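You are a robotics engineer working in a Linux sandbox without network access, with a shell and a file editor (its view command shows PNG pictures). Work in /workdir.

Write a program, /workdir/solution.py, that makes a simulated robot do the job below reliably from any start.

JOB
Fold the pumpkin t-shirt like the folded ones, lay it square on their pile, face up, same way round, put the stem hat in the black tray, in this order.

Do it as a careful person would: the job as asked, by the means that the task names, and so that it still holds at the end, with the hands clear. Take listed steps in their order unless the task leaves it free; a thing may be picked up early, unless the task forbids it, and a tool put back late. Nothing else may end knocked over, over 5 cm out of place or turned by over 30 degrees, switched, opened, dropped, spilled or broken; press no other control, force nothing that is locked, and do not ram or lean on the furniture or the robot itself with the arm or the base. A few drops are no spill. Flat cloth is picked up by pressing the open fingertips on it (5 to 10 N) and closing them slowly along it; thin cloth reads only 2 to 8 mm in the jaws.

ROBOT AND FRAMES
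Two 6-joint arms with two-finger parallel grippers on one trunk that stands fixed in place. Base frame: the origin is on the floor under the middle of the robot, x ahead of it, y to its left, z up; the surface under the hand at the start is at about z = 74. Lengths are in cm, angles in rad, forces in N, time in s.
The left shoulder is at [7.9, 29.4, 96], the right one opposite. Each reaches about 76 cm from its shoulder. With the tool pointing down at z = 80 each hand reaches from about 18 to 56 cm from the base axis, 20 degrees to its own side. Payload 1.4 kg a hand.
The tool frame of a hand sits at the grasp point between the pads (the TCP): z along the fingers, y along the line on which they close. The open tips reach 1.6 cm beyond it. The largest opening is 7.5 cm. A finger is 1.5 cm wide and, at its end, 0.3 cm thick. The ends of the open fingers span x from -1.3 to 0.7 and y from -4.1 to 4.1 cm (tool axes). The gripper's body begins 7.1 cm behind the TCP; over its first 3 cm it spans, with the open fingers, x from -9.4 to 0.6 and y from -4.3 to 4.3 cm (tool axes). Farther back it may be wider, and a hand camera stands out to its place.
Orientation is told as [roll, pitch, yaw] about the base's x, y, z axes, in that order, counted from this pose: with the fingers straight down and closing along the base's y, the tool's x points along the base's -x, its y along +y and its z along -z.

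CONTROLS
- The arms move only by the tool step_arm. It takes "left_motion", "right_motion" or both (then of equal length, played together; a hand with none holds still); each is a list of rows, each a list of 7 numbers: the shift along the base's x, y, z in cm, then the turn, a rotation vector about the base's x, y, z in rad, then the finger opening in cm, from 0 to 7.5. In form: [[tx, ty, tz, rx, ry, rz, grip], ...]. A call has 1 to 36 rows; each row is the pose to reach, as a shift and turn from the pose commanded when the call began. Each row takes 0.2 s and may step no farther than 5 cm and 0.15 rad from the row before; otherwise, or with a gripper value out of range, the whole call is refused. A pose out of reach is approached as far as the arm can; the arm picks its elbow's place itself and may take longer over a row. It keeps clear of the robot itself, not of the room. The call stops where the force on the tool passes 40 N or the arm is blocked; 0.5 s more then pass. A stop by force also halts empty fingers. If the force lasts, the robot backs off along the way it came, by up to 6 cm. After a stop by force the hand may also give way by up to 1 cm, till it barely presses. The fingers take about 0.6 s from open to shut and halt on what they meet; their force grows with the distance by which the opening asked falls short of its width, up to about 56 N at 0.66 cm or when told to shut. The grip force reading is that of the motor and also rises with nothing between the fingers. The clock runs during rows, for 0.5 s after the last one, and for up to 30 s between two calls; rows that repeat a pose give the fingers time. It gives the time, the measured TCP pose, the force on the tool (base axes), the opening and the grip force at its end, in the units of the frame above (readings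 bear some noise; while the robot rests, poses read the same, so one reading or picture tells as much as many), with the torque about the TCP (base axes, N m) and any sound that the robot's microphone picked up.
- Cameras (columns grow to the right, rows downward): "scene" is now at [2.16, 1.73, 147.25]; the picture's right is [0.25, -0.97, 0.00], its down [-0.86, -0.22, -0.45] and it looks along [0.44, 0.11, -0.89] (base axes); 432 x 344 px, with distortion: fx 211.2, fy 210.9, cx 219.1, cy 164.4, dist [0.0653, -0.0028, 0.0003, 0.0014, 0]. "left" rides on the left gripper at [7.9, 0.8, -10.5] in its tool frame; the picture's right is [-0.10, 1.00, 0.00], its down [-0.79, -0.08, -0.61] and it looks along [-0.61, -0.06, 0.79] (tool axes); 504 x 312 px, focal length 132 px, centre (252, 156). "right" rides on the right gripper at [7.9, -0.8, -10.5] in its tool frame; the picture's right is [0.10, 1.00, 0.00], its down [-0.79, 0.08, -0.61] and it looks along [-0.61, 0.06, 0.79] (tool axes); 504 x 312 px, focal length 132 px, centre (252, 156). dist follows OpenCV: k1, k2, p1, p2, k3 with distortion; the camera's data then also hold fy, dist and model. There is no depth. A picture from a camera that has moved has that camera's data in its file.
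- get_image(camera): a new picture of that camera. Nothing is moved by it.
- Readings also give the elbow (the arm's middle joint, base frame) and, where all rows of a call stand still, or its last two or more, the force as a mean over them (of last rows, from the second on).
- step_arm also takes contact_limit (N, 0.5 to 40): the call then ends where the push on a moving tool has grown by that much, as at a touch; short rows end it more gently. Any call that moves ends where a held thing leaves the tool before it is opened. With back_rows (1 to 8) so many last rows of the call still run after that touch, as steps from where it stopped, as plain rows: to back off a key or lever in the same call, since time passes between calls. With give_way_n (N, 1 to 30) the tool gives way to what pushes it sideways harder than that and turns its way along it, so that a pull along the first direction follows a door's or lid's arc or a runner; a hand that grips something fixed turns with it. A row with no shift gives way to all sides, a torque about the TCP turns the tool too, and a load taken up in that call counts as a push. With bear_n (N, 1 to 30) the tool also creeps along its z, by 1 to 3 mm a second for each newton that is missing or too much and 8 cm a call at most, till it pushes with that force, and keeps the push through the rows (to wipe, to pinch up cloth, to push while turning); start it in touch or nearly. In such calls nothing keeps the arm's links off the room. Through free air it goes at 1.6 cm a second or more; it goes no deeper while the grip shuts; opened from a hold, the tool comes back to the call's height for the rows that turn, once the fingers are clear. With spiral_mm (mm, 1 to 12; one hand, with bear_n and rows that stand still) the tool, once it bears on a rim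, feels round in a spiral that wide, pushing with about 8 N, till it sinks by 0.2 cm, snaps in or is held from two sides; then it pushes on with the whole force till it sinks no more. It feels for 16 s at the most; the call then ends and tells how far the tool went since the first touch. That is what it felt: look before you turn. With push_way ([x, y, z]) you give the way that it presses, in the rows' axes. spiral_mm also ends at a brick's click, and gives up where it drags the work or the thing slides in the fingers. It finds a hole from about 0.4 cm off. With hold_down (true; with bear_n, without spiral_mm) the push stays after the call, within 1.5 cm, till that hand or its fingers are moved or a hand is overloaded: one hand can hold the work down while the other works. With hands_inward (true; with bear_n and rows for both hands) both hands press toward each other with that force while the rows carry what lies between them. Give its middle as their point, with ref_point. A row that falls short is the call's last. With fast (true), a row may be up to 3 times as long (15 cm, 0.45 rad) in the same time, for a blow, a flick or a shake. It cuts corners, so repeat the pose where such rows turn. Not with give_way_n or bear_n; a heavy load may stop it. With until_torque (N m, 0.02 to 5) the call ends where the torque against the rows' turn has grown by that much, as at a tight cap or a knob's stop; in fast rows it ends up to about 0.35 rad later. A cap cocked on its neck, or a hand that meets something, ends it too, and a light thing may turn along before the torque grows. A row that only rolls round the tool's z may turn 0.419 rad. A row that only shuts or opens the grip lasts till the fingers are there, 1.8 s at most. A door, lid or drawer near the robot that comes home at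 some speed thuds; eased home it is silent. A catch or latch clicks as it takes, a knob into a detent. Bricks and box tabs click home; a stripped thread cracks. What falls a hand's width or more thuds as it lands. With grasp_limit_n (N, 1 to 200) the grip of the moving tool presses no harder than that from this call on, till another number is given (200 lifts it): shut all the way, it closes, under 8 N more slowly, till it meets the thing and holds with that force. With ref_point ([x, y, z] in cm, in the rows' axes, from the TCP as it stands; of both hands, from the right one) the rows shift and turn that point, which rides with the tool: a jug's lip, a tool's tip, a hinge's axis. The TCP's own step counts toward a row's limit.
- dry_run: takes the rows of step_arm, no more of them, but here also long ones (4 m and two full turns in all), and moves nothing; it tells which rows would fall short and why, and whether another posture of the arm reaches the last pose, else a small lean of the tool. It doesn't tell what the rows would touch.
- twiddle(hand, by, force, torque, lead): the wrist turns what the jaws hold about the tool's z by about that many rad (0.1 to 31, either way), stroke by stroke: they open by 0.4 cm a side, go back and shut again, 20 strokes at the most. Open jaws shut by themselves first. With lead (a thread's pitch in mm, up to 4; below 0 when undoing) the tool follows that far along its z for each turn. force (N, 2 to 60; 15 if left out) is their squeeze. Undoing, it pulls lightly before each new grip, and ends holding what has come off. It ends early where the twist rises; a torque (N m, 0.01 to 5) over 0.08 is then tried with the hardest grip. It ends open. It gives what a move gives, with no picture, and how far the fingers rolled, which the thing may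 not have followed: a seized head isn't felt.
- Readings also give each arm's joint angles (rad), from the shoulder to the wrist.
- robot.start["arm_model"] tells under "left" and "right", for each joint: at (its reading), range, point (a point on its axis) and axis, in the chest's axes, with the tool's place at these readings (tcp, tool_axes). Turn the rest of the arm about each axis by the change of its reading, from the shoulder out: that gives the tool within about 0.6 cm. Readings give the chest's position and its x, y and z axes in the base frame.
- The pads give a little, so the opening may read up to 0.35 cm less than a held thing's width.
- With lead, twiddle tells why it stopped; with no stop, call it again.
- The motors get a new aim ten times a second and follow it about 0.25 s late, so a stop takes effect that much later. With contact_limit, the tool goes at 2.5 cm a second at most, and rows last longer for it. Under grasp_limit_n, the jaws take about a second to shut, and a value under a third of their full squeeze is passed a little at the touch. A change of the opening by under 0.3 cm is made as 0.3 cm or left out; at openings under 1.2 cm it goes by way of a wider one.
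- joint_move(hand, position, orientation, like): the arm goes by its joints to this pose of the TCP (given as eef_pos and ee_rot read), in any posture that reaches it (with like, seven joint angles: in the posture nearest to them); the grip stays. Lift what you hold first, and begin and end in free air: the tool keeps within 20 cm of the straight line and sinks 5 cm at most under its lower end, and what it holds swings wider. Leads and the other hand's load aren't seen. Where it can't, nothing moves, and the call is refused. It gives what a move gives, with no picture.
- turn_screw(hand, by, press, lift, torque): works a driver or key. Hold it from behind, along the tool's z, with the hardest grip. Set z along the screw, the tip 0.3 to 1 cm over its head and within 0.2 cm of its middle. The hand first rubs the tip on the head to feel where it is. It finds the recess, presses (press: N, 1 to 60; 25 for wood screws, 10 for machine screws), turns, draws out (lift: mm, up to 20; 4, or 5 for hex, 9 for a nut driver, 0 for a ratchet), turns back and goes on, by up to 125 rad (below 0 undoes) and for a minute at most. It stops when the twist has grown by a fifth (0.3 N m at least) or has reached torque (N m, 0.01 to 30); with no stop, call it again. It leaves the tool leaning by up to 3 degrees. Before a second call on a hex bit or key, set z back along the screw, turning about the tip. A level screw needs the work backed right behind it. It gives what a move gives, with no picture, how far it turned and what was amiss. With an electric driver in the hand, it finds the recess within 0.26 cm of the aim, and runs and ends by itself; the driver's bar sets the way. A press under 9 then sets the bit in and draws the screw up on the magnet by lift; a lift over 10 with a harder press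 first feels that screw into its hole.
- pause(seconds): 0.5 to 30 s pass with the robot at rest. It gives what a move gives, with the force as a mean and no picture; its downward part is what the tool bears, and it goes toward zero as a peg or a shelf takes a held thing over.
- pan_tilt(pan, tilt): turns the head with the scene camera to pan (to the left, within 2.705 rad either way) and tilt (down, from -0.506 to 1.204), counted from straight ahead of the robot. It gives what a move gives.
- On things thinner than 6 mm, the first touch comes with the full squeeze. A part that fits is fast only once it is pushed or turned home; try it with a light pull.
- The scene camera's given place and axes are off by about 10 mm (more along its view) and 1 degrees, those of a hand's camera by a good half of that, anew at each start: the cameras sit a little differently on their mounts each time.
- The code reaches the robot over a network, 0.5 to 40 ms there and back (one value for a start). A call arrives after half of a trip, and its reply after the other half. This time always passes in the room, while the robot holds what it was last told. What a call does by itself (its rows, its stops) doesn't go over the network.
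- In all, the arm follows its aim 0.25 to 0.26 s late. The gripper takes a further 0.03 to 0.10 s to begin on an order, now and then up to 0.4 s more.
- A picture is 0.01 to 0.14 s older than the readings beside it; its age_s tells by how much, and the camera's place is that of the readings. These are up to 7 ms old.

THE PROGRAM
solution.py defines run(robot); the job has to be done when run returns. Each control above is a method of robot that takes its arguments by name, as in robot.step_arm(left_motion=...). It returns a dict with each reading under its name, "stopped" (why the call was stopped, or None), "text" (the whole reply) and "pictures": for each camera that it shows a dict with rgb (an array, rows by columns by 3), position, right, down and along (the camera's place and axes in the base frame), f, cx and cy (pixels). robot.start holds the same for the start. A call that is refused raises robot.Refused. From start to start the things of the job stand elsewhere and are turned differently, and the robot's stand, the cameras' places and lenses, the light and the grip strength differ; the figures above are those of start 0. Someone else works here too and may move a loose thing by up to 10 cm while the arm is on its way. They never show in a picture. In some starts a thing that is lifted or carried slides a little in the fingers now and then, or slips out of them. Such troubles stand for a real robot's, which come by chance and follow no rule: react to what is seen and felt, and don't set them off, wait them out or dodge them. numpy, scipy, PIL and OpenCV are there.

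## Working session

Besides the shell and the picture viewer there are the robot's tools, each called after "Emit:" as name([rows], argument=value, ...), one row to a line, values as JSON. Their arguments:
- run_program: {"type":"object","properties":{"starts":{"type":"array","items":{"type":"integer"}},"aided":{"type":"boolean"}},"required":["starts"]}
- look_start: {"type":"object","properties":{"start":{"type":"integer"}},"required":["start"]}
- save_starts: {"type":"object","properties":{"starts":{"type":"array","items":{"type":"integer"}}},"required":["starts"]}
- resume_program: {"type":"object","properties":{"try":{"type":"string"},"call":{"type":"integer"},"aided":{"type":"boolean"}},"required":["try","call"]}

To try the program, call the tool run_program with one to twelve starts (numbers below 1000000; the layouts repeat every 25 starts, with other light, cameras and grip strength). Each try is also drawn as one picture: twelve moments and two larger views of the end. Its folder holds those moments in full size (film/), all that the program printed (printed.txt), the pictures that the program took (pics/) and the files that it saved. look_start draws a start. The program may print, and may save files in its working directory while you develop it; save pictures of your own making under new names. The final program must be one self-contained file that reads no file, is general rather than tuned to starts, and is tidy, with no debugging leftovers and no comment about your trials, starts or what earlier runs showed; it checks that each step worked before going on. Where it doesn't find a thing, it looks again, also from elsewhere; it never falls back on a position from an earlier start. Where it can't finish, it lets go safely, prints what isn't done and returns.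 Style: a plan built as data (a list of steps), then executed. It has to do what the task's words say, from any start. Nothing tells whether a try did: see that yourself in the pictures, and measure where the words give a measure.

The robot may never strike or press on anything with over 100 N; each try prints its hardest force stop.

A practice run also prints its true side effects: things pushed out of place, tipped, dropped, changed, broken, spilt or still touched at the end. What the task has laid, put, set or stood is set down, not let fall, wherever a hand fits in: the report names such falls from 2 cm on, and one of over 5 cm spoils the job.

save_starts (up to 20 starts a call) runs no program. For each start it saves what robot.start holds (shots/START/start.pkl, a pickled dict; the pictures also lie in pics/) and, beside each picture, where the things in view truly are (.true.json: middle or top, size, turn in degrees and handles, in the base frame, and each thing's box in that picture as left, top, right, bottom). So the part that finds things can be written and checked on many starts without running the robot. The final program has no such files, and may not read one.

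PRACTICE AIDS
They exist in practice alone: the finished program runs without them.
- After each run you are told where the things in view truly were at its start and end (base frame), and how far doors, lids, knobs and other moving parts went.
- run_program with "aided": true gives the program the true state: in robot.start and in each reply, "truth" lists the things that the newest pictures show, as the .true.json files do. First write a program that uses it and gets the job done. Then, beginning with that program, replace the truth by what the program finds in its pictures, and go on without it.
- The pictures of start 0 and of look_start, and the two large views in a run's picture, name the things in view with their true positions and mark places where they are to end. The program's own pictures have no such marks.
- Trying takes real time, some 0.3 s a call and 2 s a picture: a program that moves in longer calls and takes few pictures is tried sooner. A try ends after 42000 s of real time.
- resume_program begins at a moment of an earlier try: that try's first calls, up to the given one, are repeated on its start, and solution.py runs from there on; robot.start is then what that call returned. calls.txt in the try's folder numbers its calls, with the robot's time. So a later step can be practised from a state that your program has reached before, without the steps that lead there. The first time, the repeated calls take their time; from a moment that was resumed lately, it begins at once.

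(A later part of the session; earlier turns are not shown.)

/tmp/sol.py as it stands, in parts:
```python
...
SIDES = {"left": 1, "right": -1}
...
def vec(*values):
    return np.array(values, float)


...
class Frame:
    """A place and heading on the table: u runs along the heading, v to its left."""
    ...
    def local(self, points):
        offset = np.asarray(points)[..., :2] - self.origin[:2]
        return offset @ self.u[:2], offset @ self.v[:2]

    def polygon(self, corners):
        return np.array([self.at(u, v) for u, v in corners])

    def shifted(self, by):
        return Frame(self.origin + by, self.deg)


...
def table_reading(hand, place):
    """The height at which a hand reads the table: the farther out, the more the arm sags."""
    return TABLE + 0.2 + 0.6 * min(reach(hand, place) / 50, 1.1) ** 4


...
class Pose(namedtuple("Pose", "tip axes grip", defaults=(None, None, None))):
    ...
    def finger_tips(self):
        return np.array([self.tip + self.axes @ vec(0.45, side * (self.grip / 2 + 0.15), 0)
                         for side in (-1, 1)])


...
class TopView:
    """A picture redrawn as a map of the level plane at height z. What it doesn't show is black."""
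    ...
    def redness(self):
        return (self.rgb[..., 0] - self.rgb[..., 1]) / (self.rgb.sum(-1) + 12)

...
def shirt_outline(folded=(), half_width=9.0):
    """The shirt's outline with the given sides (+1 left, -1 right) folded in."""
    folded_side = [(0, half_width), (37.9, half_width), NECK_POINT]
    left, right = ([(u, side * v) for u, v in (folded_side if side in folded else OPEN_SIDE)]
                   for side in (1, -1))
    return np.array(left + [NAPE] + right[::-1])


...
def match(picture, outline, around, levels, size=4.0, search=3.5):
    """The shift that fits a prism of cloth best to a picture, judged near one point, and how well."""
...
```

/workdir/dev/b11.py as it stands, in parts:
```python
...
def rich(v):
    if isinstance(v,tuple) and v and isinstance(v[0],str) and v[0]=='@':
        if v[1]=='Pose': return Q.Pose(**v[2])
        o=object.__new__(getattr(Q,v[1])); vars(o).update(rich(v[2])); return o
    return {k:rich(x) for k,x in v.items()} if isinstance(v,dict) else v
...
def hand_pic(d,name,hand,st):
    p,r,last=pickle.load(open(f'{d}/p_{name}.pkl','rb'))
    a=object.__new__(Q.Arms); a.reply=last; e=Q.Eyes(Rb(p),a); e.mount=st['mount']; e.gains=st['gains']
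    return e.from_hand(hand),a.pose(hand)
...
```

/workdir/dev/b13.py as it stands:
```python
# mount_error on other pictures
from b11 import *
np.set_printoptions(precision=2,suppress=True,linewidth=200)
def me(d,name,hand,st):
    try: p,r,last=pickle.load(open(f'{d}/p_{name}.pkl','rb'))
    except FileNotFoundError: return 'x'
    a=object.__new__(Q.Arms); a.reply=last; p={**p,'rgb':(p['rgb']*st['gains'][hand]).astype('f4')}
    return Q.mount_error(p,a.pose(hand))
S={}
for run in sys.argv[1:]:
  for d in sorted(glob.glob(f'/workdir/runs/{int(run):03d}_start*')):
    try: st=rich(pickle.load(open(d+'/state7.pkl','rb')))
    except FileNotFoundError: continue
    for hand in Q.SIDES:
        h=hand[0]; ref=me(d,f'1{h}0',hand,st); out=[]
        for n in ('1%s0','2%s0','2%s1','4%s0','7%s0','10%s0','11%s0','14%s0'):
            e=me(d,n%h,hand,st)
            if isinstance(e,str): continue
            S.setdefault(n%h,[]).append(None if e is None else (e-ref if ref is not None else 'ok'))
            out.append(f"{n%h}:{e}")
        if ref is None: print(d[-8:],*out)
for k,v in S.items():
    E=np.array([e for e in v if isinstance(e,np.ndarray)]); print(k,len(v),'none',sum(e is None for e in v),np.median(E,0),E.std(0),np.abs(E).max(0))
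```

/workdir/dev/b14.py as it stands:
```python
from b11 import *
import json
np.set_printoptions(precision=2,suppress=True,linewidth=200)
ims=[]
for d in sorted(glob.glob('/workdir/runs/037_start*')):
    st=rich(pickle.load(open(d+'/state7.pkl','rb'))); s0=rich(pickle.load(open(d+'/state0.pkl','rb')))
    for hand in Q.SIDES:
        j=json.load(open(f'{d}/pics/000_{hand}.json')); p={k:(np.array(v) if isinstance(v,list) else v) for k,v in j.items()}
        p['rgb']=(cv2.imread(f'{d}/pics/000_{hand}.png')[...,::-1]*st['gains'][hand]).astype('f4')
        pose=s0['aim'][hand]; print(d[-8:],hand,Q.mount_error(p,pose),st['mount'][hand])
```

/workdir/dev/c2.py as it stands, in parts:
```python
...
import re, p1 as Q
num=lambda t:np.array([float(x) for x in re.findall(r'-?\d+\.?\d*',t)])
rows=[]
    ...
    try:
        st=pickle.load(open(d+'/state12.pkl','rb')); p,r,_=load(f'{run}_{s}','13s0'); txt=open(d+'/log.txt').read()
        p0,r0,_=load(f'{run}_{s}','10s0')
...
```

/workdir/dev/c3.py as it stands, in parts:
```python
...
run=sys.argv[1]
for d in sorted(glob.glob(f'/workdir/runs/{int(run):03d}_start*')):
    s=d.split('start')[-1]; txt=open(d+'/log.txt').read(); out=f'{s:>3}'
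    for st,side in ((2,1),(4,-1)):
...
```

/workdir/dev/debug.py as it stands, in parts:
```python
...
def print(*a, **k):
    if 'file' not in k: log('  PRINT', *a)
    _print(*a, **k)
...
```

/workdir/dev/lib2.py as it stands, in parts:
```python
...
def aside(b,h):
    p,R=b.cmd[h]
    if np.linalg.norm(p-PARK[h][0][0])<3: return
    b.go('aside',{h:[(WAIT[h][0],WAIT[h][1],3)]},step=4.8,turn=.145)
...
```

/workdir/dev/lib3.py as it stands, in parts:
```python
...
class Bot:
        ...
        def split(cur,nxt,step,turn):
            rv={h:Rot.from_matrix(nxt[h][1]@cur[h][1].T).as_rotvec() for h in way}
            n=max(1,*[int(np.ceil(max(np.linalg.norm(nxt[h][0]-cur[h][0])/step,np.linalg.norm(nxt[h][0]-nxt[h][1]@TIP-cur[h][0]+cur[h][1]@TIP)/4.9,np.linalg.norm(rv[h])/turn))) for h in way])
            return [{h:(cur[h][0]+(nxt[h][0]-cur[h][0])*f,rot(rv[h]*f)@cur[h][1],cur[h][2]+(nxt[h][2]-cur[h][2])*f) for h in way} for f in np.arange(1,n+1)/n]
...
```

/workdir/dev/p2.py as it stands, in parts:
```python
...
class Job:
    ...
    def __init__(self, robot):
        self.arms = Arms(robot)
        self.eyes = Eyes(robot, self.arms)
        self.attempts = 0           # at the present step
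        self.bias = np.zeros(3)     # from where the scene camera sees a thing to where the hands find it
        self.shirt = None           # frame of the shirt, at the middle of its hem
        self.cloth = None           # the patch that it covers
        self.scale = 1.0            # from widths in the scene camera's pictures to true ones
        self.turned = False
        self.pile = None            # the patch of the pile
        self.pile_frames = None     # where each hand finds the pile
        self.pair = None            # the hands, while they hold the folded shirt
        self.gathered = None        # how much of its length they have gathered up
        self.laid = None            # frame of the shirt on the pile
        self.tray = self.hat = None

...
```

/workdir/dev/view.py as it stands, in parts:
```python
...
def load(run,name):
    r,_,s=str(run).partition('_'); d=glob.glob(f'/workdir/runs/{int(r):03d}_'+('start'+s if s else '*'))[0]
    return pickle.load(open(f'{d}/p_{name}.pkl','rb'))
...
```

View /workdir/v/o.png

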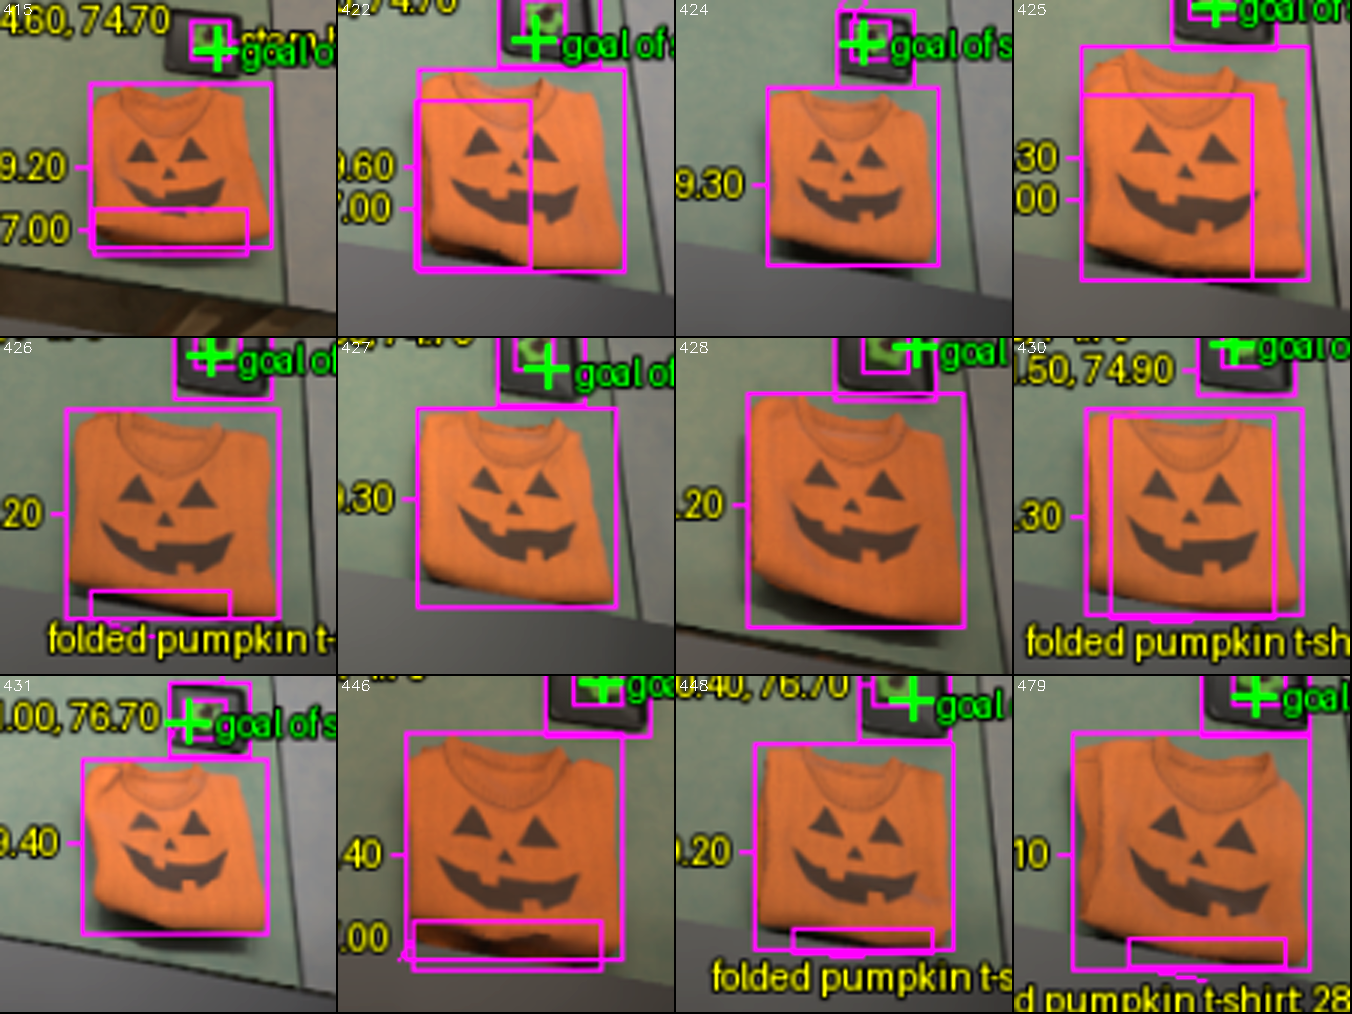

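```bash
cd /workdir/dev; ls ../runs/039_start479/pics/*.png | xargs -n1 basename | tr '\n' ' '; cat su.py; sed -n 55,112p ../runs/039_start479/calls.txt | cut -c1-130
```

```text
000_left.png 000_right.png 000_scene.png 004_scene.png 005_scene.png 007_left.png 008_right.png 011_left.png 012_right.png 015_left.png 016_right.png 020_scene.png 022_left.png 024_left.png 029_left.png 033_left.png 038_left.png 043_scene.png 045_scene.png 047_scene.png 052_scene.png 053_scene.png 054_scene.png 056_right.png 058_right.png 063_right.png 067_right.png 072_scene.png 077_scene.png 088_scene.png 089_scene.png 092_left.png 093_right.png 095_left.png 096_right.png 101_left.png 102_right.png 106_right.png 111_left.png 112_right.png 117_left.png 118_right.png 120_left.png 121_right.png 128_scene.png 139_scene.png 140_scene.png 143_left.png 144_right.png 146_left.png 147_right.png 151_left.png 152_right.png 154_left.png 155_right.png 159_left.png 160_right.png 164_right.png 168_right.png 173_left.png 174_right.png 186_scene.png 200_scene.png 201_scene.png 202_scene.png 205_right.png 207_right.png 214_right.png 216_right.png 222_scene.png 223_scene.png # su.py RUN COLS start:idx,idx ... : scene pictures of an unaided run from above
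from fu import *
run=sys.argv[1]; ims=[]; k=float(os.environ.get('K',6))
for spec in sys.argv[3:]:
    s,idx=spec.split(':'); d=f'/workdir/runs/{int(run):03d}_start{s}/pics'
    fs=sorted(glob.glob(d+'/*_scene.png')); first=pic(fs[1]); g=G['white_balance'](first); first['rgb']=(first['rgb']*g).astype('f4')
    fr,_=G['find_spread_shirt'](first); yc=int(fr.at(15,0)[1])
    for i in idx.split(','):
        f=glob.glob(f'{d}/{int(i):03d}_*.png')[0]; p=pic(f)
        if 'scene' in f:
            p['rgb']=np.clip(p['rgb']*g,0,255).astype('u1'); im=top(p,z=75,s=k,x=(16,72),y=(yc-18,yc+18))
        else: im=cv2.convertScaleAbs(cv2.resize(p['rgb'][30:230,130:374,::-1],None,fx=1.35,fy=1.35,interpolation=cv2.INTER_CUBIC),alpha=1.25)
        cv2.putText(im,f'{s}/{i}',(20,im.shape[0]-8),0,.5,(0,255,255),1); ims.append(im)
cv2.imwrite('/workdir/v/o.png',tile(ims,int(sys.argv[2])))
55 63.8 s step_arm
56 65.9 s step_arm
57 65.9 s get_image
58 68.2 s step_arm
59 69.2 s step_arm
60 72.7 s step_arm
61 72.7 s get_image
62 74.9 s step_arm
63 75.6 s step_arm
64 80.2 s step_arm
65 80.3 s get_image
66 83.8 s step_arm
67 84.5 s step_arm
68 87.2 s step_arm
69 90.5 s step_arm
70 92.1 s step_arm
71 93.0 s step_arm
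72 93.8 s step_arm
73 96.9 s step_arm
74 96.9 s get_image
75 97.0 s get_image
76 103.1 s step_arm
77 103.1 s get_image
78 103.1 s get_image
79 104.1 s step_arm
80 104.1 s get_image
81 104.1 s get_image
82 105.0 s step_arm
83 107.2 s step_arm
84 109.3 s step_arm
85 109.3 s get_image
86 109.3 s get_image
87 110.5 s step_arm
88 112.6 s step_arm
89 114.7 s step_arm
90 114.7 s get_image
91 117.0 s step_arm
92 118.0 s step_arm
93 118.9 s step_arm
94 118.9 s get_image
95 118.9 s get_image
96 119.7 s step_arm
97 122.4 s step_arm
98 124.0 s step_arm
99 124.0 s get_image
100 124.0 s get_image
101 125.3 s step_arm
102 125.3 s get_image
103 125.4 s get_image
104 126.7 s step_arm
105 128.7 s step_arm
106 129.6 s step_arm
107 130.3 s step_arm
108 136.2 s step_arm
109 136.2 s get_image
110 139.2 s step_arm
111 139.9 s step_arm
112 142.0 s step_arm
```

```bash
cd /workdir/dev; K=5.5 python3 su.py 39 6 479:52,72,77,88,128,139; cp ../v/o.png ../v/a.png; python3 su.py 39 4 479:101,106,120,121,159,168,173,174; python3 -c "
from view import *
cv2.imwrite('/workdir/v/o.png',np.vstack([cv2.copyMakeBorder(i,0,0,0,1330-i.shape[1],0) for i in [cv2.imread('/workdir/v/%s.png'%n) for n in 'ao']]))"
```

```text
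(no output)
```

View /workdir/v/o.png

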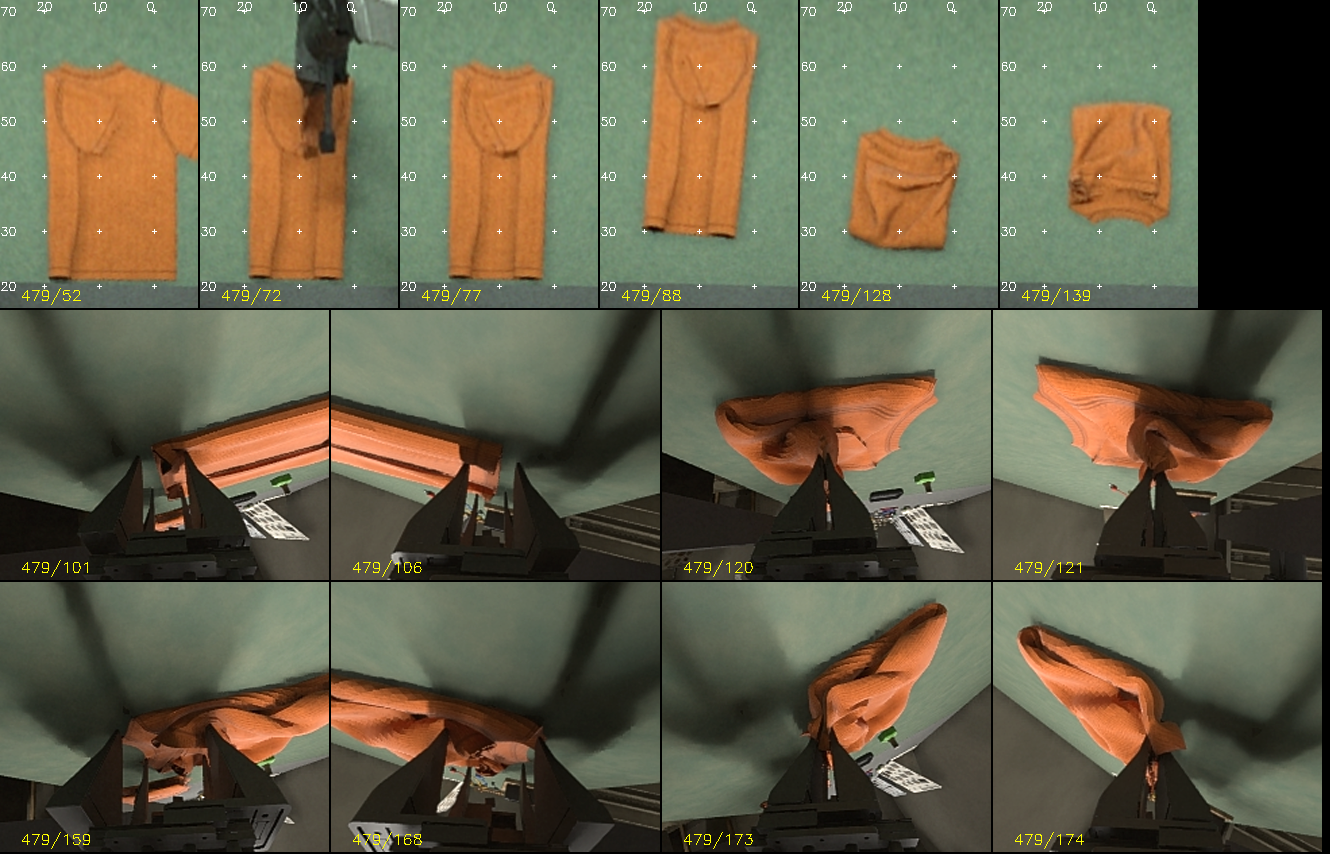

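```bash
cd /workdir/dev; cat > c4.py <<'E'
# gaps of the pair: at the hem, at the packet, at the pile
from view import *
import re
num=lambda t:np.array([float(x) for x in re.findall(r'-?\d+\.?\d*',t)])
for run in sys.argv[1:]:
  for d in sorted(glob.glob(f'/workdir/runs/{int(run):03d}_start*'),key=lambda d:int(d.split('start')[-1])%25):
    s=d.split('start')[-1]; txt=open(d+'/log.txt').read()
    sec=lambda a:txt[txt.index(f'== {a} '):txt.index(f'== {a+1} ')]
    st=pickle.load(open(d+'/state12.pkl','rb')); F=st['pile_frames']; disc=(F['left'][2]['origin']-F['right'][2]['origin'])@F['left'][2]['v']
    def hands(line):
        m=re.findall(r'[lr]\[(.*?)\]\[.*?\] F\[(.*?)\]',line); return np.linalg.norm((num(m[0][0])-num(m[1][0]))[:2]), (num(m[1][1])[1]-num(m[0][1])[1])/2
    def hem(line): a=num(line); return np.linalg.norm(a[0:3]-a[3:6])
    out=f'{run} {s:>3} L{int(s)%25:2}'
    for k in (7,11):
        t=sec(k); g=num(re.findall(r'take_edge (.*)',t)[-1]); out+=f' | gap{g[0]-3:5.1f} as{g[1]-g[2]:5.1f}'
        C=re.findall(r' carry (.*)',t); 
        if k==7: out+=' end %4.1f F%3.0f'%hands(C[-1])
        else: out+=' up %4.1f F%3.0f'%hands(C[-1])
    C=re.findall(r' carry (.*)',sec(12)); out+=f' | pile{disc:5.1f}'+' hang %4.1f F%3.0f'%hands(C[1])+' low %4.1f F%3.0f'%hands(C[-1])
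    out+=' hem '+' '.join('%4.1f'%hem(re.findall(rf'pic {n} (.*)',txt)[0]) for n in ('7s0','10s0','12l0','12l1','13s0'))
    print(out)
E
python3 c4.py 37 38
```

```text
37 401 L 1 | gap 12.6 as 11.7 end 14.3 F  0 | gap 11.1 as 10.1 up 13.2 F  0 | pile -0.6 hang 11.9 F  2 low 12.1 F  1 hem 12.5 11.8 12.9 12.9 11.0
37 454 L 4 | gap 10.6 as 10.5 end 12.6 F  0 | gap  8.2 as  8.4 up  9.6 F  1 | pile -0.2 hang  8.9 F  4 low  9.0 F  2 hem  8.9 10.7 10.5 10.8 11.3
37 429 L 4 | gap 11.8 as 12.4 end 13.6 F  1 | gap  9.8 as 10.0 up 11.8 F  0 | pile  0.5 hang 11.1 F  2 low 11.0 F  0 hem 10.2 10.4 10.5 10.9 10.4
37 404 L 4 | gap  9.2 as  9.8 end 11.2 F  0 | gap  8.7 as 10.7 up 10.1 F  2 | pile -0.7 hang  9.3 F  4 low  9.1 F  3 hem  9.6 10.7 10.9  9.6  7.9
37 406 L 6 | gap 10.4 as 12.9 end 12.0 F  0 | gap  8.1 as  9.3 up 10.6 F  0 | pile -2.9 hang  9.9 F  2 low  9.9 F  0 hem 14.5 12.8 12.7 12.5 10.7
37 407 L 7 | gap  9.5 as 12.6 end 11.2 F -0 | gap  8.7 as 10.0 up 10.5 F  0 | pile -4.4 hang 10.1 F  2 low 10.5 F  1 hem 11.2 10.2 10.4 10.2 10.5
37  12 L12 | gap 10.2 as 12.9 end 12.6 F  0 | gap  8.8 as 10.8 up 10.8 F  0 | pile -2.0 hang 11.1 F  2 low 11.1 F -0 hem 12.1 11.6 10.5 10.3 11.5
37  17 L17 | gap  9.7 as 10.8 end 11.6 F  0 | gap 10.6 as 11.3 up 12.7 F  0 | pile -0.2 hang 13.1 F  2 low 12.9 F  0 hem 12.3 12.3 12.1 12.4 11.6
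37 419 L19 | gap 11.2 as 12.4 end 13.4 F -0 | gap 11.4 as 10.0 up 13.5 F  1 | pile -3.7 hang 12.0 F  2 low 12.3 F  2 hem 13.2 12.9 14.5 14.4 14.7
37  19 L19 | gap 10.5 as 12.6 end 12.2 F  1 | gap 10.0 as 10.3 up 11.8 F  1 | pile -4.1 hang 10.2 F  4 low 10.6 F  3 hem 14.2 12.8 11.9 11.9 13.3
37  21 L21 | gap  9.6 as 13.2 end 11.6 F  0 | gap  7.7 as  9.9 up  9.9 F  0 | pile -3.9 hang  9.3 F  1 low  9.7 F  0 hem 11.3 10.6  9.7  9.8 10.1
37 423 L23 | gap 10.8 as 12.3 end 12.4 F  0 | gap  8.2 as 10.2 up 10.1 F  2 | pile -3.1 hang  9.7 F  2 low  9.6 F  1 hem 12.7 12.6 11.1 10.8 11.5
38 401 L 1 | gap 10.1 as 11.2 end 11.5 F  0 | gap 11.4 as 10.9 up 13.0 F  0 | pile -2.5 hang 11.8 F  3 low 12.0 F  2 hem 11.2 10.7 11.3 11.4 11.2
38 303 L 3 | gap  9.3 as 13.3 end 12.2 F  0 | gap  8.8 as 11.5 up 11.7 F  1 | pile -2.7 hang 11.8 F  0 low 12.0 F  0 hem 10.9 11.2 11.1 10.8 10.8
38 429 L 4 | gap  9.6 as 10.8 end 11.8 F  0 | gap 11.7 as 10.6 up 13.4 F  2 | pile -0.9 hang 12.8 F  4 low 12.8 F  2 hem 10.6 11.4 10.9 11.1 10.8
38 454 L 4 | gap 10.9 as 10.8 end 12.8 F  0 | gap 12.3 as  9.9 up 14.4 F  1 | pile -0.2 hang 13.6 F  2 low 13.6 F  2 hem  9.2 10.1 11.1 11.2 10.2
38 406 L 6 | gap  9.7 as 12.8 end 11.9 F -0 | gap  8.1 as  9.9 up  9.9 F  0 | pile -3.0 hang  9.3 F  2 low  9.2 F  0 hem 12.4 11.3 10.0  9.9 10.4
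38 407 L 7 | gap  9.1 as 11.4 end 11.3 F -0 | gap  8.2 as 10.9 up 10.3 F  0 | pile -4.4 hang  9.9 F  2 low 10.1 F  0 hem 11.2 10.7  9.8  9.4  9.6
38 309 L 9 | gap  9.4 as 10.1 end 11.9 F  0 | gap  8.4 as  9.7 up 10.5 F  0 | pile -0.5 hang 10.7 F  0 low 11.0 F  2 hem  9.0 10.0  9.5  9.8  9.6
38 310 L10 | gap  9.2 as 10.6 end 11.2 F  0 | gap 10.4 as 11.1 up 12.3 F  1 | pile -1.2 hang 12.4 F  1 low 12.3 F  0 hem 12.8 12.2 11.4 11.3 11.5
38  12 L12 | gap  8.5 as 11.1 end 10.5 F  0 | gap  7.8 as 10.1 up 10.1 F -0 | pile -2.0 hang 10.3 F  1 low 10.3 F  0 hem  9.1  8.7  7.7  7.6  7.6
38 419 L19 | gap 10.1 as 12.3 end 12.3 F  0 | gap  9.8 as  8.8 up 11.8 F  1 | pile -3.9 hang 10.5 F  3 low 10.8 F  2 hem 11.7 12.7 12.5 12.3 12.6
38  46 L21 | gap  9.3 as 12.5 end 11.4 F  0 | gap  9.3 as  9.4 up 11.4 F  0 | pile -3.6 hang 10.7 F  1 low 11.0 F  0 hem 10.5  9.9  9.5  9.4  8.7
38 423 L23 | gap  9.9 as 12.1 end 11.9 F  0 | gap  7.6 as 10.1 up  9.0 F  0 | pile -3.0 hang  9.0 F  1 low  9.0 F  0 hem 12.4 11.6 11.5 11.2 12.2
```

```bash
cd /workdir/dev; cat b9.py; head -3 b8.py b11.py b12.py b13.py b14.py; python3 b9.py 38; sed -n '/== 7 /,/== 9 /p' ../runs/038_start429/log.txt | cut -c1-170 | tail -32
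```

```text
# b9.py RUN..: cross fold: error of the hem's sideways place, as run and as dead reckoning would have it
from view import *
import re, p1 as Q
num=lambda t:np.array(re.findall(r'-?\d+\.?\d*',t),float); A=[]
def rich(v):
    if isinstance(v,tuple) and v and isinstance(v[0],str) and v[0]=='@':
        if v[1]=='Pose': return Q.Pose(**v[2])
        o=object.__new__(getattr(Q,v[1])); vars(o).update(rich(v[2])); return o
    return {k:rich(x) for k,x in v.items()} if isinstance(v,dict) else v
for run in sys.argv[1:]:
  for d in sorted(glob.glob(f'/workdir/runs/{int(run):03d}_start*')):
    s=d.split('start')[-1]; txt=open(d+'/log.txt').read()
    if '== 7 ' not in txt: continue
    sec=txt.split('== 7 ')[1].split('\n== ')[0]
    if len(re.findall('take_edge',sec))!=1: continue
    st=rich(pickle.load(open(d+'/state7.pkl','rb'))); F=st['shirt']; u,v=F.local(st['cloth'].outline)
    side=lambda a,b:(v[(a<u)&(u<b)].max(),v[(a<u)&(u<b)].min())
    vh=np.mean(side(-5,3)); 
    e=np.array([side(a,a+1) for a in range(29,35)]).mean(0); vs=e.mean(); ws=e[0]-e[1]; wh=-np.diff(side(-5,3))[0]
    P=lambda t:[num(x) for x in re.findall(r'pic \w+ (.*)',t)]
    p0=P(sec)[0]; held=P(sec[:sec.index(' release ')])[-1]; aft=P(sec)[-1]
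    sh={h:num(re.findall(r'pinch_up.* %s\[(.*?)\]\[.*?\] F\S*.*? o0\.'%h,sec)[-1]) for h in 'lr'}
    l,r=map(num,re.findall(r'carry l\[(.*?)\].* r\[(.*?)\]',sec)[-1])
    V=F.v[:2]; U=F.u[:2]; mid=lambda p:(p[0:2]+p[3:5])/2
    tl,tr=(l-sh['l'])[:2]@V,(r-sh['r'])[:2]@V; true=(mid(held)-mid(p0))@V; drift=(mid(aft)-mid(held))@V
    slide=(held[12:14]-p0[12:14]); want=vs-vh+slide@V
    cen=re.findall(r'> centre (.*)',sec); 
    row=[int(s)%25,p0[13],F.deg,wh,ws,vh,vs,slide@U,slide@V,tl,tr,true,true-want,drift,true+drift-want,true-(tl+tr)/2-slide@V]
    A.append(row+[int(run),int(s)]); print(run,f'{s:>3}','L%2d y%3.0f deg%5.1f wh%5.1f ws%5.1f vh%5.1f vs%5.1f | slide u%5.1f v%5.1f | L%5.1f R%5.1f true%5.1f | ERR%5.1f drift%5.1f after%5.1f | DR%5.1f'%tuple(row),*cen)
A=np.array(A); np.save('/tmp/b9.npy',A); np.set_printoptions(linewidth=200,suppress=True); print(A.mean(0).round(2)); print(A.std(0).round(2))
==> b8.py <==
# b8.py RUN: can the scene camera tell how the lower half has slid, between the hands?
from view import *
import re, p1 as Q

==> b11.py <==
# b11.py RUN..: cross fold: each hand's sighting against the hem's true sideways offset
from view import *
import re, p1 as Q

==> b12.py <==
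import pickle,numpy as np
np.set_printoptions(linewidth=200,suppress=True,precision=2)
R=pickle.load(open('/tmp/b11.pkl','rb')); G=lambda k:np.array([r[k] for r in R]); print(len(R))

==> b13.py <==
# mount_error on other pictures
from b11 import *
np.set_printoptions(precision=2,suppress=True,linewidth=200)

==> b14.py <==
from b11 import *
import json
np.set_printoptions(precision=2,suppress=True,linewidth=200)
38  12 L12 y 17 deg -0.7 wh 15.3 ws 18.1 vh -0.0 vs -0.1 | slide u-18.5 v  0.2 | L  1.0 R -1.0 true  0.5 | ERR  0.4 drift  0.3 after  0.8 | DR  0.3 0.09 felt [-0.23  0.53]
38 303 L 3 y  9 deg  3.2 wh 16.8 ws 18.1 vh -0.0 vs  0.0 | slide u-15.8 v -0.4 | L -0.2 R -3.2 true -1.5 | ERR -1.1 drift  0.2 after -0.9 | DR  0.7 -0.1 felt [0.64 0.85]
38 309 L 9 y 25 deg -1.5 wh 17.3 ws 18.1 vh  0.0 vs -0.0 | slide u-18.7 v  0.0 | L  1.0 R -1.4 true -0.1 | ERR -0.0 drift -0.8 after -0.8 | DR  0.1 0.91 felt [-0.28 -0.56]
38 310 L10 y 15 deg  0.6 wh 17.3 ws 18.1 vh -0.1 vs -0.1 | slide u-17.5 v -0.6 | L -0.0 R -2.1 true -0.8 | ERR -0.2 drift -0.2 after -0.4 | DR  0.9 0.11 felt [-0.16 -0.31]
38 401 L 1 y 24 deg -4.7 wh 17.4 ws 18.6 vh -0.0 vs -0.1 | slide u-17.7 v -0.5 | L  0.1 R -1.3 true -0.4 | ERR  0.1 drift -1.2 after -1.1 | DR  0.6 -0.75 felt [-0.29 -0.99]
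38 406 L 6 y 18 deg -5.4 wh 18.2 ws 18.3 vh -0.1 vs -0.1 | slide u-17.9 v -0.7 | L  0.7 R -1.3 true -0.0 | ERR  0.6 drift -0.0 after  0.6 | DR  1.0 0.06 felt [-0.31  0.3 ]
38 407 L 7 y 22 deg -4.8 wh 17.2 ws 18.9 vh  0.0 vs -0.2 | slide u-17.2 v -0.0 | L  1.1 R -1.0 true -0.0 | ERR  0.2 drift  0.1 after  0.3 | DR  0.0 0.49 felt [0.01 0.65]
38 419 L19 y 25 deg -1.4 wh 17.8 ws 19.3 vh -0.1 vs -0.1 | slide u-16.6 v -0.9 | L  0.3 R -1.8 true  0.2 | ERR  1.1 drift  0.3 after  1.4 | DR  1.8 -0.5 felt [ 0.06 -0.41]
38 423 L23 y 18 deg -0.8 wh 17.5 ws 18.5 vh  0.2 vs -0.2 | slide u-18.0 v  0.2 | L  0.3 R -1.6 true -0.0 | ERR  0.1 drift -0.2 after -0.1 | DR  0.4 0.41 felt [ 0.08 -0.07]
38 429 L 4 y  9 deg -3.5 wh 17.3 ws 18.4 vh -0.2 vs -0.1 | slide u-19.3 v -0.7 | L  0.1 R -2.1 true -0.9 | ERR -0.4 drift -0.1 after -0.4 | DR  0.8 0.05 felt [-0.56 -1.44]
38 454 L 4 y  9 deg -1.9 wh 17.1 ws 18.2 vh -0.1 vs -0.1 | slide u-20.2 v -1.5 | L -0.6 R -2.7 true -1.4 | ERR  0.1 drift  0.1 after  0.2 | DR  1.8 0.18 felt [-0.59 -1.46]
38  46 L21 y 20 deg -4.9 wh 17.8 ws 18.9 vh  0.0 vs -0.1 | slide u-16.4 v -0.6 | L -0.1 R -2.2 true -0.3 | ERR  0.4 drift  0.3 after  0.6 | DR  1.4 0.18 felt [-0.39 -0.02]
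[  9.92  17.58  -2.13  17.24  18.46  -0.04  -0.08 -17.82  -0.46   0.31  -1.82  -0.39   0.11  -0.09   0.02   0.82  38.   326.58]
[  7.09   5.87   2.49   0.69   0.37   0.09   0.05   1.19   0.46   0.52   0.65   0.59   0.52   0.43   0.74   0.57   0.   141.92]
96 [112] carry l[30. 16.5 86.9][6 -34 -97] F[-2 -1 0] o0.34/53 r[30.9 4.3 86.7][-6 -34 90] F[-1 0 0] o0.28/53 
97 pic 7l5 [[29.5, 5.2, 87.9], [29.8, 16.7, 87.4], [37.7, 5.9, 74.9], [38.4, 13.5, 75.8]] [45.6, 9.6, 74.2] 89.3
  > match [-1.6  0. ] q0.95 at [44.32 16.77]
98 pic 7r5 [[29.5, 5.2, 87.9], [29.8, 16.7, 87.4], [37.7, 5.9, 74.9], [38.4, 13.5, 75.8]] [45.6, 9.6, 74.2] 89.3
  > match [-2.3 -3.1] q0.99 at [44.48 -0.11]
99 [113] carry l[35.2 16.2 79.1][0 -34 -94] F[-1 -2 1] o0.34/53 r[35.7 4.2 78.5][-1 -34 87] F[-2 0 2] o0.28/52 
100 pic 7l6 [[34.5, 4.9, 79.6], [34.9, 16.4, 79.4], [37.7, 5.9, 74.9], [38.4, 13.5, 75.8]] [45.6, 9.6, 74.2] 81.2
  > match [ 0.9 -0.2] q0.95 at [45.22 16.57]
101 pic 7r6 [[34.5, 4.9, 79.6], [35.0, 16.4, 79.4], [37.7, 5.9, 74.9], [38.4, 13.5, 75.8]] [45.6, 9.6, 74.2] 81.2
  > match [0.6 1.3] q0.99 at [45.08  1.19]
  > centre 0.05 felt [-0.56 -1.44]
102 [114] carry l[39.5 15.8 76.3][0 -34 -94] F[-2 -1 1] o0.34/53 r[39.6 4. 75.8][-1 -34 87] F[-1 0 2] o0.28/53 
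103 pic 7l7 [[38.5, 4.7, 76.9], [39.3, 16.0, 76.6], [38.8, 5.7, 74.7], [39.8, 13.3, 75.7]] [46.7, 9.2, 74.2] 78.9
104 [116] release l[41.5 18.3 80.7][-1 -33 -93] F[0 1 -1] o2.53/0 r[41.5 1.4 80.1][0 -33 86] F[2 1 0] o2.48/0 
105 pic 7l8 [[40.8, 4.4, 75.9], [41.6, 15.9, 76.6], [38.8, 5.7, 74.6], [40.0, 13.3, 75.5]] [46.7, 9.2, 74.2] 78.7
106 [117] let_fall l[39.4 24.5 84.2][0 -33 -93] F[1 0 1] o2.53/0 r[38.4 -4.5 83.4][-1 -33 87] F[0 0 0] o2.48/0 
107 [118] rise l[38.8 24.5 85.5][-1 -33 -93] F[0 0 -1] o2.53/0 r[37.9 -4.9 85.5][1 -32 86] F[2 0 0] o2.48/0 
108 [124] park l[24.1 49.8 97.6][0 -16 45] F[0 0 -1] o4.05/0 r[23.8 -45. 98. ][-3 -15 -29] F[0 0 -1] o3.98/0 
109 pic 7s1 [[40.8, 4.4, 75.9], [41.6, 15.9, 76.6], [38.8, 5.7, 74.6], [40.0, 13.3, 75.5]] [46.7, 9.2, 74.2] 78.7
  > after: True shirt [29.53 12.27] -3.5 box [37.96 11.2 ] -2.0 [20.7  18.03  1.  ]
== 8 turn the folded shirt round (call 109) bias [-1.9 -1.9]
110 [127] come l[36.1 9.3 81.9][0 0 59] F[-1 1 1] o7.36/0 
111 [127] drag l[36.3 9.1 77.6][-1 0 59] F[0 0 0] o7.36/0 
112 [129] press l[36.3 9.1 74.8][-1 0 59] F[-1 1 4] o7.36/0 
113 [136] drag l[41.1 6.2 74.6][1 -1 -128] F[-1 -3 12] o7.36/0 
114 [137] lift l[40.6 6.5 76.8][-1 -1 -128] F[-1 1 -1] o7.36/0 
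115 [138] drag l[40.9 6.4 81.9][-1 -1 -128] F[1 -1 -1] o7.36/0 
116 [141] turn_packet l[41.1 6. 86. ][0 -1 -35] F[0 1 0] o7.36/0 
117 [144] park l[24.1 49.8 97. ][0 -17 45] F[0 0 0] o4.07/0 
118 pic 8s0 [[35.6, 9.3, 75.4], [36.0, -2.1, 76.3], [37.9, 8.1, 74.5], [37.6, 0.5, 75.4]] [30.6, 3.6, 74.2] 78.3
  > after: True shirt [29.53 12.27] -3.5 box [42.51  5.37] 6.0 [22.13 18.01  0.99]
== 9 set it straight (call 118) bias [-1.9 -1.9]
```

```bash
cd /workdir/dev; cat b11.py b12.py
```

```text
# b11.py RUN..: cross fold: each hand's sighting against the hem's true sideways offset
from view import *
import re, p1 as Q
from scipy.spatial.transform import Rotation
from multiprocessing import Pool
num=lambda t:np.array(re.findall(r'-?\d+\.?\d*',t),float)
def rich(v):
    if isinstance(v,tuple) and v and isinstance(v[0],str) and v[0]=='@':
        if v[1]=='Pose': return Q.Pose(**v[2])
        o=object.__new__(getattr(Q,v[1])); vars(o).update(rich(v[2])); return o
    return {k:rich(x) for k,x in v.items()} if isinstance(v,dict) else v
class Rb:
    def __init__(s,p): s.p=p
    def get_image(s,camera): return {'pictures':{camera:dict(s.p)}}
def hand_pic(d,name,hand,st):
    p,r,last=pickle.load(open(f'{d}/p_{name}.pkl','rb'))
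    a=object.__new__(Q.Arms); a.reply=last; e=Q.Eyes(Rb(p),a); e.mount=st['mount']; e.gains=st['gains']
    return e.from_hand(hand),a.pose(hand)
def one(d):
    run=int(d.split('/')[-1][:3]); s=int(d.split('start')[-1]); txt=open(d+'/log.txt').read()
    if '== 7 ' not in txt: return
    sec=txt.split('== 7 ')[1].split('\n== ')[0]
    if len(re.findall('take_edge',sec))!=1: return
    st=rich(pickle.load(open(d+'/state7.pkl','rb'))); F=st['shirt']; u,v=F.local(st['cloth'].outline); V=F.v[:2]
    side=lambda a,b:(v[(a<u)&(u<b)].max(),v[(a<u)&(u<b)].min())
    vh=np.mean(side(-5,3)); e=np.array([side(a,a+1) for a in range(30,36)]).mean(0); vs=e.mean()
    pre,post=sec.split('take_edge'); aside=dict(zip('lr',num(post.split('\n')[0])[1:])); p0=num(re.findall(r'pic \w+ (.*)',sec)[0])
    M=re.findall(r'pic (7[lr]\d+) (.*)\n  > match .* at \[(.*?)\]',post)
    if len(M)!=4: return
    R=dict(run=run,s=s,y=p0[13],ws=e[0]-e[1],mount=[np.any(st['mount'][h]) for h in Q.SIDES])
    mid=lambda p:(p[0:2]+p[3:5])/2; low=lambda p:p[12:14]/2+(p[6:8]+p[9:11])/4
    true=lambda g:(mid(g)-mid(p0)-(low(g)-low(p0)))@V-(vs-vh)
    aft=num(re.findall(r'pic \w+ (.*)',sec)[-1]); held=num(re.findall(r'pic \w+ (.*)',sec[:sec.index(' release ')])[-1])
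    R['held']=true(held); R['after']=(mid(aft)-mid(held))@V+true(held)
    meas=np.stack([u,v],1)[::3]
    for i,(name,tr,at) in enumerate(M):
        h=name[1]; hand={'l':'left','r':'right'}[h]; sd=Q.SIDES[hand]; k=f'{h}{i//2}'; g=num(tr); at=Q.vec(*num(at),74)
        pic,pose=hand_pic(d,name,hand,st); R['t'+k]=true(g); R['tip'+k]=pose.tip
        pn,=re.findall(r'pic (7%s\d+) .*\n  > match'%h,pre)[-1:]; _,pp=hand_pic(d,pn,hand,st)
        off=pp.finger_tips()[:,2].min()-Q.table_reading(hand,pp.tip); R['off'+h]=off
        R['z'+k]=g[5 if h=='l' else 2]-pose.tip[2]
        fr=Q.Frame(at-38.5*F.u-sd*7.5*F.v,F.deg); floor=Q.table_reading(hand,at)
        ev=lambda f:f.local(pose.tip)[1]-aside[h]
        R['A'+k]=ev(fr); R['uA'+k]=fr.local(pose.tip)[0]
        for tag,out,dz,cor,size in (('B',meas,0,(38.5,7.5),4),('C',meas,off,(38.5,7.5),4),('D',meas,0,(36,8),5),('E',meas,1,(38.5,7.5),4),('F',meas,0,(38,5),7),('G',Q.shirt_outline((1,-1)),off,(38.5,7.5),4),('H',Q.shirt_outline((1,-1),R['ws']/2),off,(38.5,7.5),4),('I',Q.shirt_outline((1,-1),R['ws']/2),off,(37,8),5),('J',Q.shirt_outline((1,-1),R['ws']/2),off*.7,(38.5,7.5),4)):
            sh,q=Q.match(pic,fr.polygon(out),fr.at(cor[0],sd*cor[1]),(floor+dz,floor+dz+0.6),size,3); R[tag+k]=ev(fr.shifted(sh)); R['u'+tag+k]=fr.shifted(sh).local(pose.tip)[0]
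        R['tu'+k]=(mid(g)-g[12:14])@F.u[:2]+38.5
    return R
if __name__=='__main__':
    ds=[d for run in sys.argv[1:] for d in sorted(glob.glob(f'/workdir/runs/{int(run):03d}_start*'))]
    pickle.dump([r for r in Pool(4).map(one,ds) if r],open('/tmp/b11.pkl','wb'))
import pickle,numpy as np
np.set_printoptions(linewidth=200,suppress=True,precision=2)
R=pickle.load(open('/tmp/b11.pkl','rb')); G=lambda k:np.array([r[k] for r in R]); print(len(R))
for tag in 'ACGHIJ':
    for i in '01':
        l,r,t=G(tag+'l'+i),G(tag+'r'+i),G('tl'+i); f=lambda e:'%5.2f±%.2f'%(e.mean(),e.std())
        X=np.c_[l-t,r-t]; C=np.cov(X.T); w=np.linalg.solve(C,np.ones(2)); w/=w.sum()
        print(tag,i,'L',f(l-t),'R',f(r-t),'mean',f((l+r)/2-t),'best',w,f(X@w),'| u L',f(G('u'+tag+'l'+i)-G('tul'+i)),'R',f(G('u'+tag+'r'+i)-G('tur'+i)))
t=G('tl1'); eA=(G('Al1')+G('Ar1'))/2-t+.37; eC=.65*G('Cl1')+.35*G('Cr1')-t; eC-=eC.mean()
for r,a,c in sorted(zip(R,eA,eC),key=lambda x:x[0]['s']%25): print(r['run'],'%3d L%2d y%2.0f ws%.1f'%(r['s'],r['s']%25,r['y'],r['ws']),''.join('-M'[int(m)] for m in r['mount']),'off %5.1f %5.1f dz %4.1f %4.1f | A %5.1f C %5.1f (L %5.1f R %5.1f)| t %5.1f held %5.1f after %5.1f'%(r['offl'],r['offr'],r['zl1'],r['zr1'],a,c,r['Cl1']-r['tl1']-.2,r['Cr1']-r['tl1']+.89,r['tl1'],r['held'],r['after']))
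```

```bash
cd /workdir/dev; cat > c5.py <<'E'
# cross fold: sideways offset judged by the lower half's side edges abreast of the hands
from b11 import *
def edge(pic,fr,z,u0,u1,sd):
    view=Q.TopView(pic,z,fr.at((u0+u1)/2,sd*9),7,0.1); u,v=fr.local(view.points); v=sd*v
    w=np.clip((view.redness()-Q.ORANGE)/0.1,-1,1)*(view.rgb.max(-1)>25); m=(u0<u)&(u<u1)&(abs(v-9)<4)
    o=np.argsort(v[m]); c=np.cumsum(w[m][o]); return v[m][o][c.argmax()]
def one(d):
    run=int(d.split('/')[-1][:3]); s=int(d.split('start')[-1]); txt=open(d+'/log.txt').read()
    if '== 7 ' not in txt: return
    sec=txt.split('== 7 ')[1].split('\n== ')[0]
    if len(re.findall('take_edge',sec))!=1: return
    st=rich(pickle.load(open(d+'/state7.pkl','rb'))); F=st['shirt']; u,v=F.local(st['cloth'].outline); V=F.v[:2]
    side=lambda a,b:(v[(a<u)&(u<b)].max(),v[(a<u)&(u<b)].min())
    vh=np.mean(side(-5,3)); e=np.array([side(a,a+1) for a in range(29,35)]).mean(0); vs=e.mean()
    pre,post=sec.split('take_edge'); aside=dict(zip('lr',num(post.split('\n')[0])[1:])); p0=num(re.findall(r'pic \w+ (.*)',sec)[0])
    M=re.findall(r'pic (7[lr]\d+) (.*)\n  > match .* at \[(.*?)\]',post)
    if len(M)!=4: return
    R=dict(run=run,s=s,mount=all(np.any(st['mount'][h]) for h in Q.SIDES),wh=-np.diff(side(-5,3))[0],ws=e[0]-e[1])
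    mid=lambda p:(p[0:2]+p[3:5])/2; low=lambda p:(p[6:8]+p[9:11])/2
    true=lambda g:(mid(g)-mid(p0)-(low(g)-low(p0)))@V-(vs-vh)
    for name,tr,at in M[2:]:
        h=name[1]; hand={'l':'left','r':'right'}[h]; sd=Q.SIDES[hand]; g=num(tr); at=Q.vec(*num(at),74)
        pic,pose=hand_pic(d,name,hand,st); R['t']=true(g); R['rot']=((g[12:14]-p0[12:14])-(low(g)-low(p0)))@V
        pn,=re.findall(r'pic (7%s\d+) .*\n  > match'%h,pre)[-1:]; ppic,pp=hand_pic(d,pn,hand,st)
        pf=pp.finger_tips()[:,2].min(); off=pf-Q.table_reading(hand,pp.tip)
        fr=Q.Frame(at-38.5*F.u-sd*7.5*F.v,F.deg); floor=Q.table_reading(hand,at)+off; tv=fr.local(pose.tip)[1]
        sh,q=Q.match(pic,fr.polygon(Q.shirt_outline((1,-1))),fr.at(38.5,sd*7.5),(floor,floor+0.6),4,3); R['G'+h]=fr.shifted(sh).local(pose.tip)[1]-aside[h]
        R['as'+h]=aside[h]
        for a,b in ((23,28),(27,32),(30,35),(33,37),(26,37)):
            R[f'E{a}'+h]=tv-sd*edge(pic,fr,floor+.3,a,b,sd)+sd*R['ws']/2
        f0=Q.Frame(pp.tip-sd*6*F.v,F.deg); R['P'+h]=sd*(R['wh']/2-(edge(ppic,f0,pf+.3,0.5,3.5,sd)-6))
    return R
if __name__=='__main__':
    ds=[d for run in sys.argv[1:] for d in sorted(glob.glob(f'/workdir/runs/{int(run):03d}_start*'))]
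    R=[r for r in Pool(4).map(one,ds) if r and r['mount']]; pickle.dump(R,open('/tmp/c5.pkl','wb')); G=lambda k:np.array([r[k] for r in R]); print(len(R))
    f=lambda e:'%5.2f±%.2f'%(e.mean(),e.std()); t=G('t'); print('t',f(t),'rot',f(G('rot')),'P-as',f(G('Pl')-G('asl')),f(G('Pr')-G('asr')))
    print('G  L',f(G('Gl')-t),'R',f(G('Gr')-t),'mean',f((G('Gl')+G('Gr'))/2-t))
    for a in (23,27,30,33,26):
        for ref in ('as','P'):
            l,r=G(f'E{a}l')-G(ref+'l'),G(f'E{a}r')-G(ref+'r'); print(a,ref,'L',f(l-t),'R',f(r-t),'mean',f((l+r)/2-t))
E
python3 c5.py 30 31 32 34 37 38
```

```text
51
t -0.01±0.83 rot  0.13±0.22 P-as -0.19±0.15 -0.30±0.15
G  L  0.08±0.88 R -0.83±0.80 mean -0.38±0.57
23 as L -0.04±0.84 R -0.78±0.75 mean -0.41±0.62
23 P L  0.15±0.82 R -0.48±0.71 mean -0.17±0.59
27 as L -0.10±0.72 R -0.66±0.68 mean -0.38±0.56
27 P L  0.09±0.70 R -0.36±0.65 mean -0.13±0.53
30 as L -0.16±0.65 R -0.55±0.67 mean -0.36±0.55
30 P L  0.04±0.64 R -0.26±0.63 mean -0.11±0.52
33 as L -0.14±0.63 R -0.61±0.70 mean -0.38±0.56
33 P L  0.05±0.61 R -0.31±0.66 mean -0.13±0.54
26 as L -0.13±0.67 R -0.61±0.66 mean -0.37±0.54
26 P L  0.06±0.66 R -0.31±0.62 mean -0.13±0.52
```

```bash
cd /workdir/dev; cmp final_39.py ../solution.py && echo same
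```

```text
same
```

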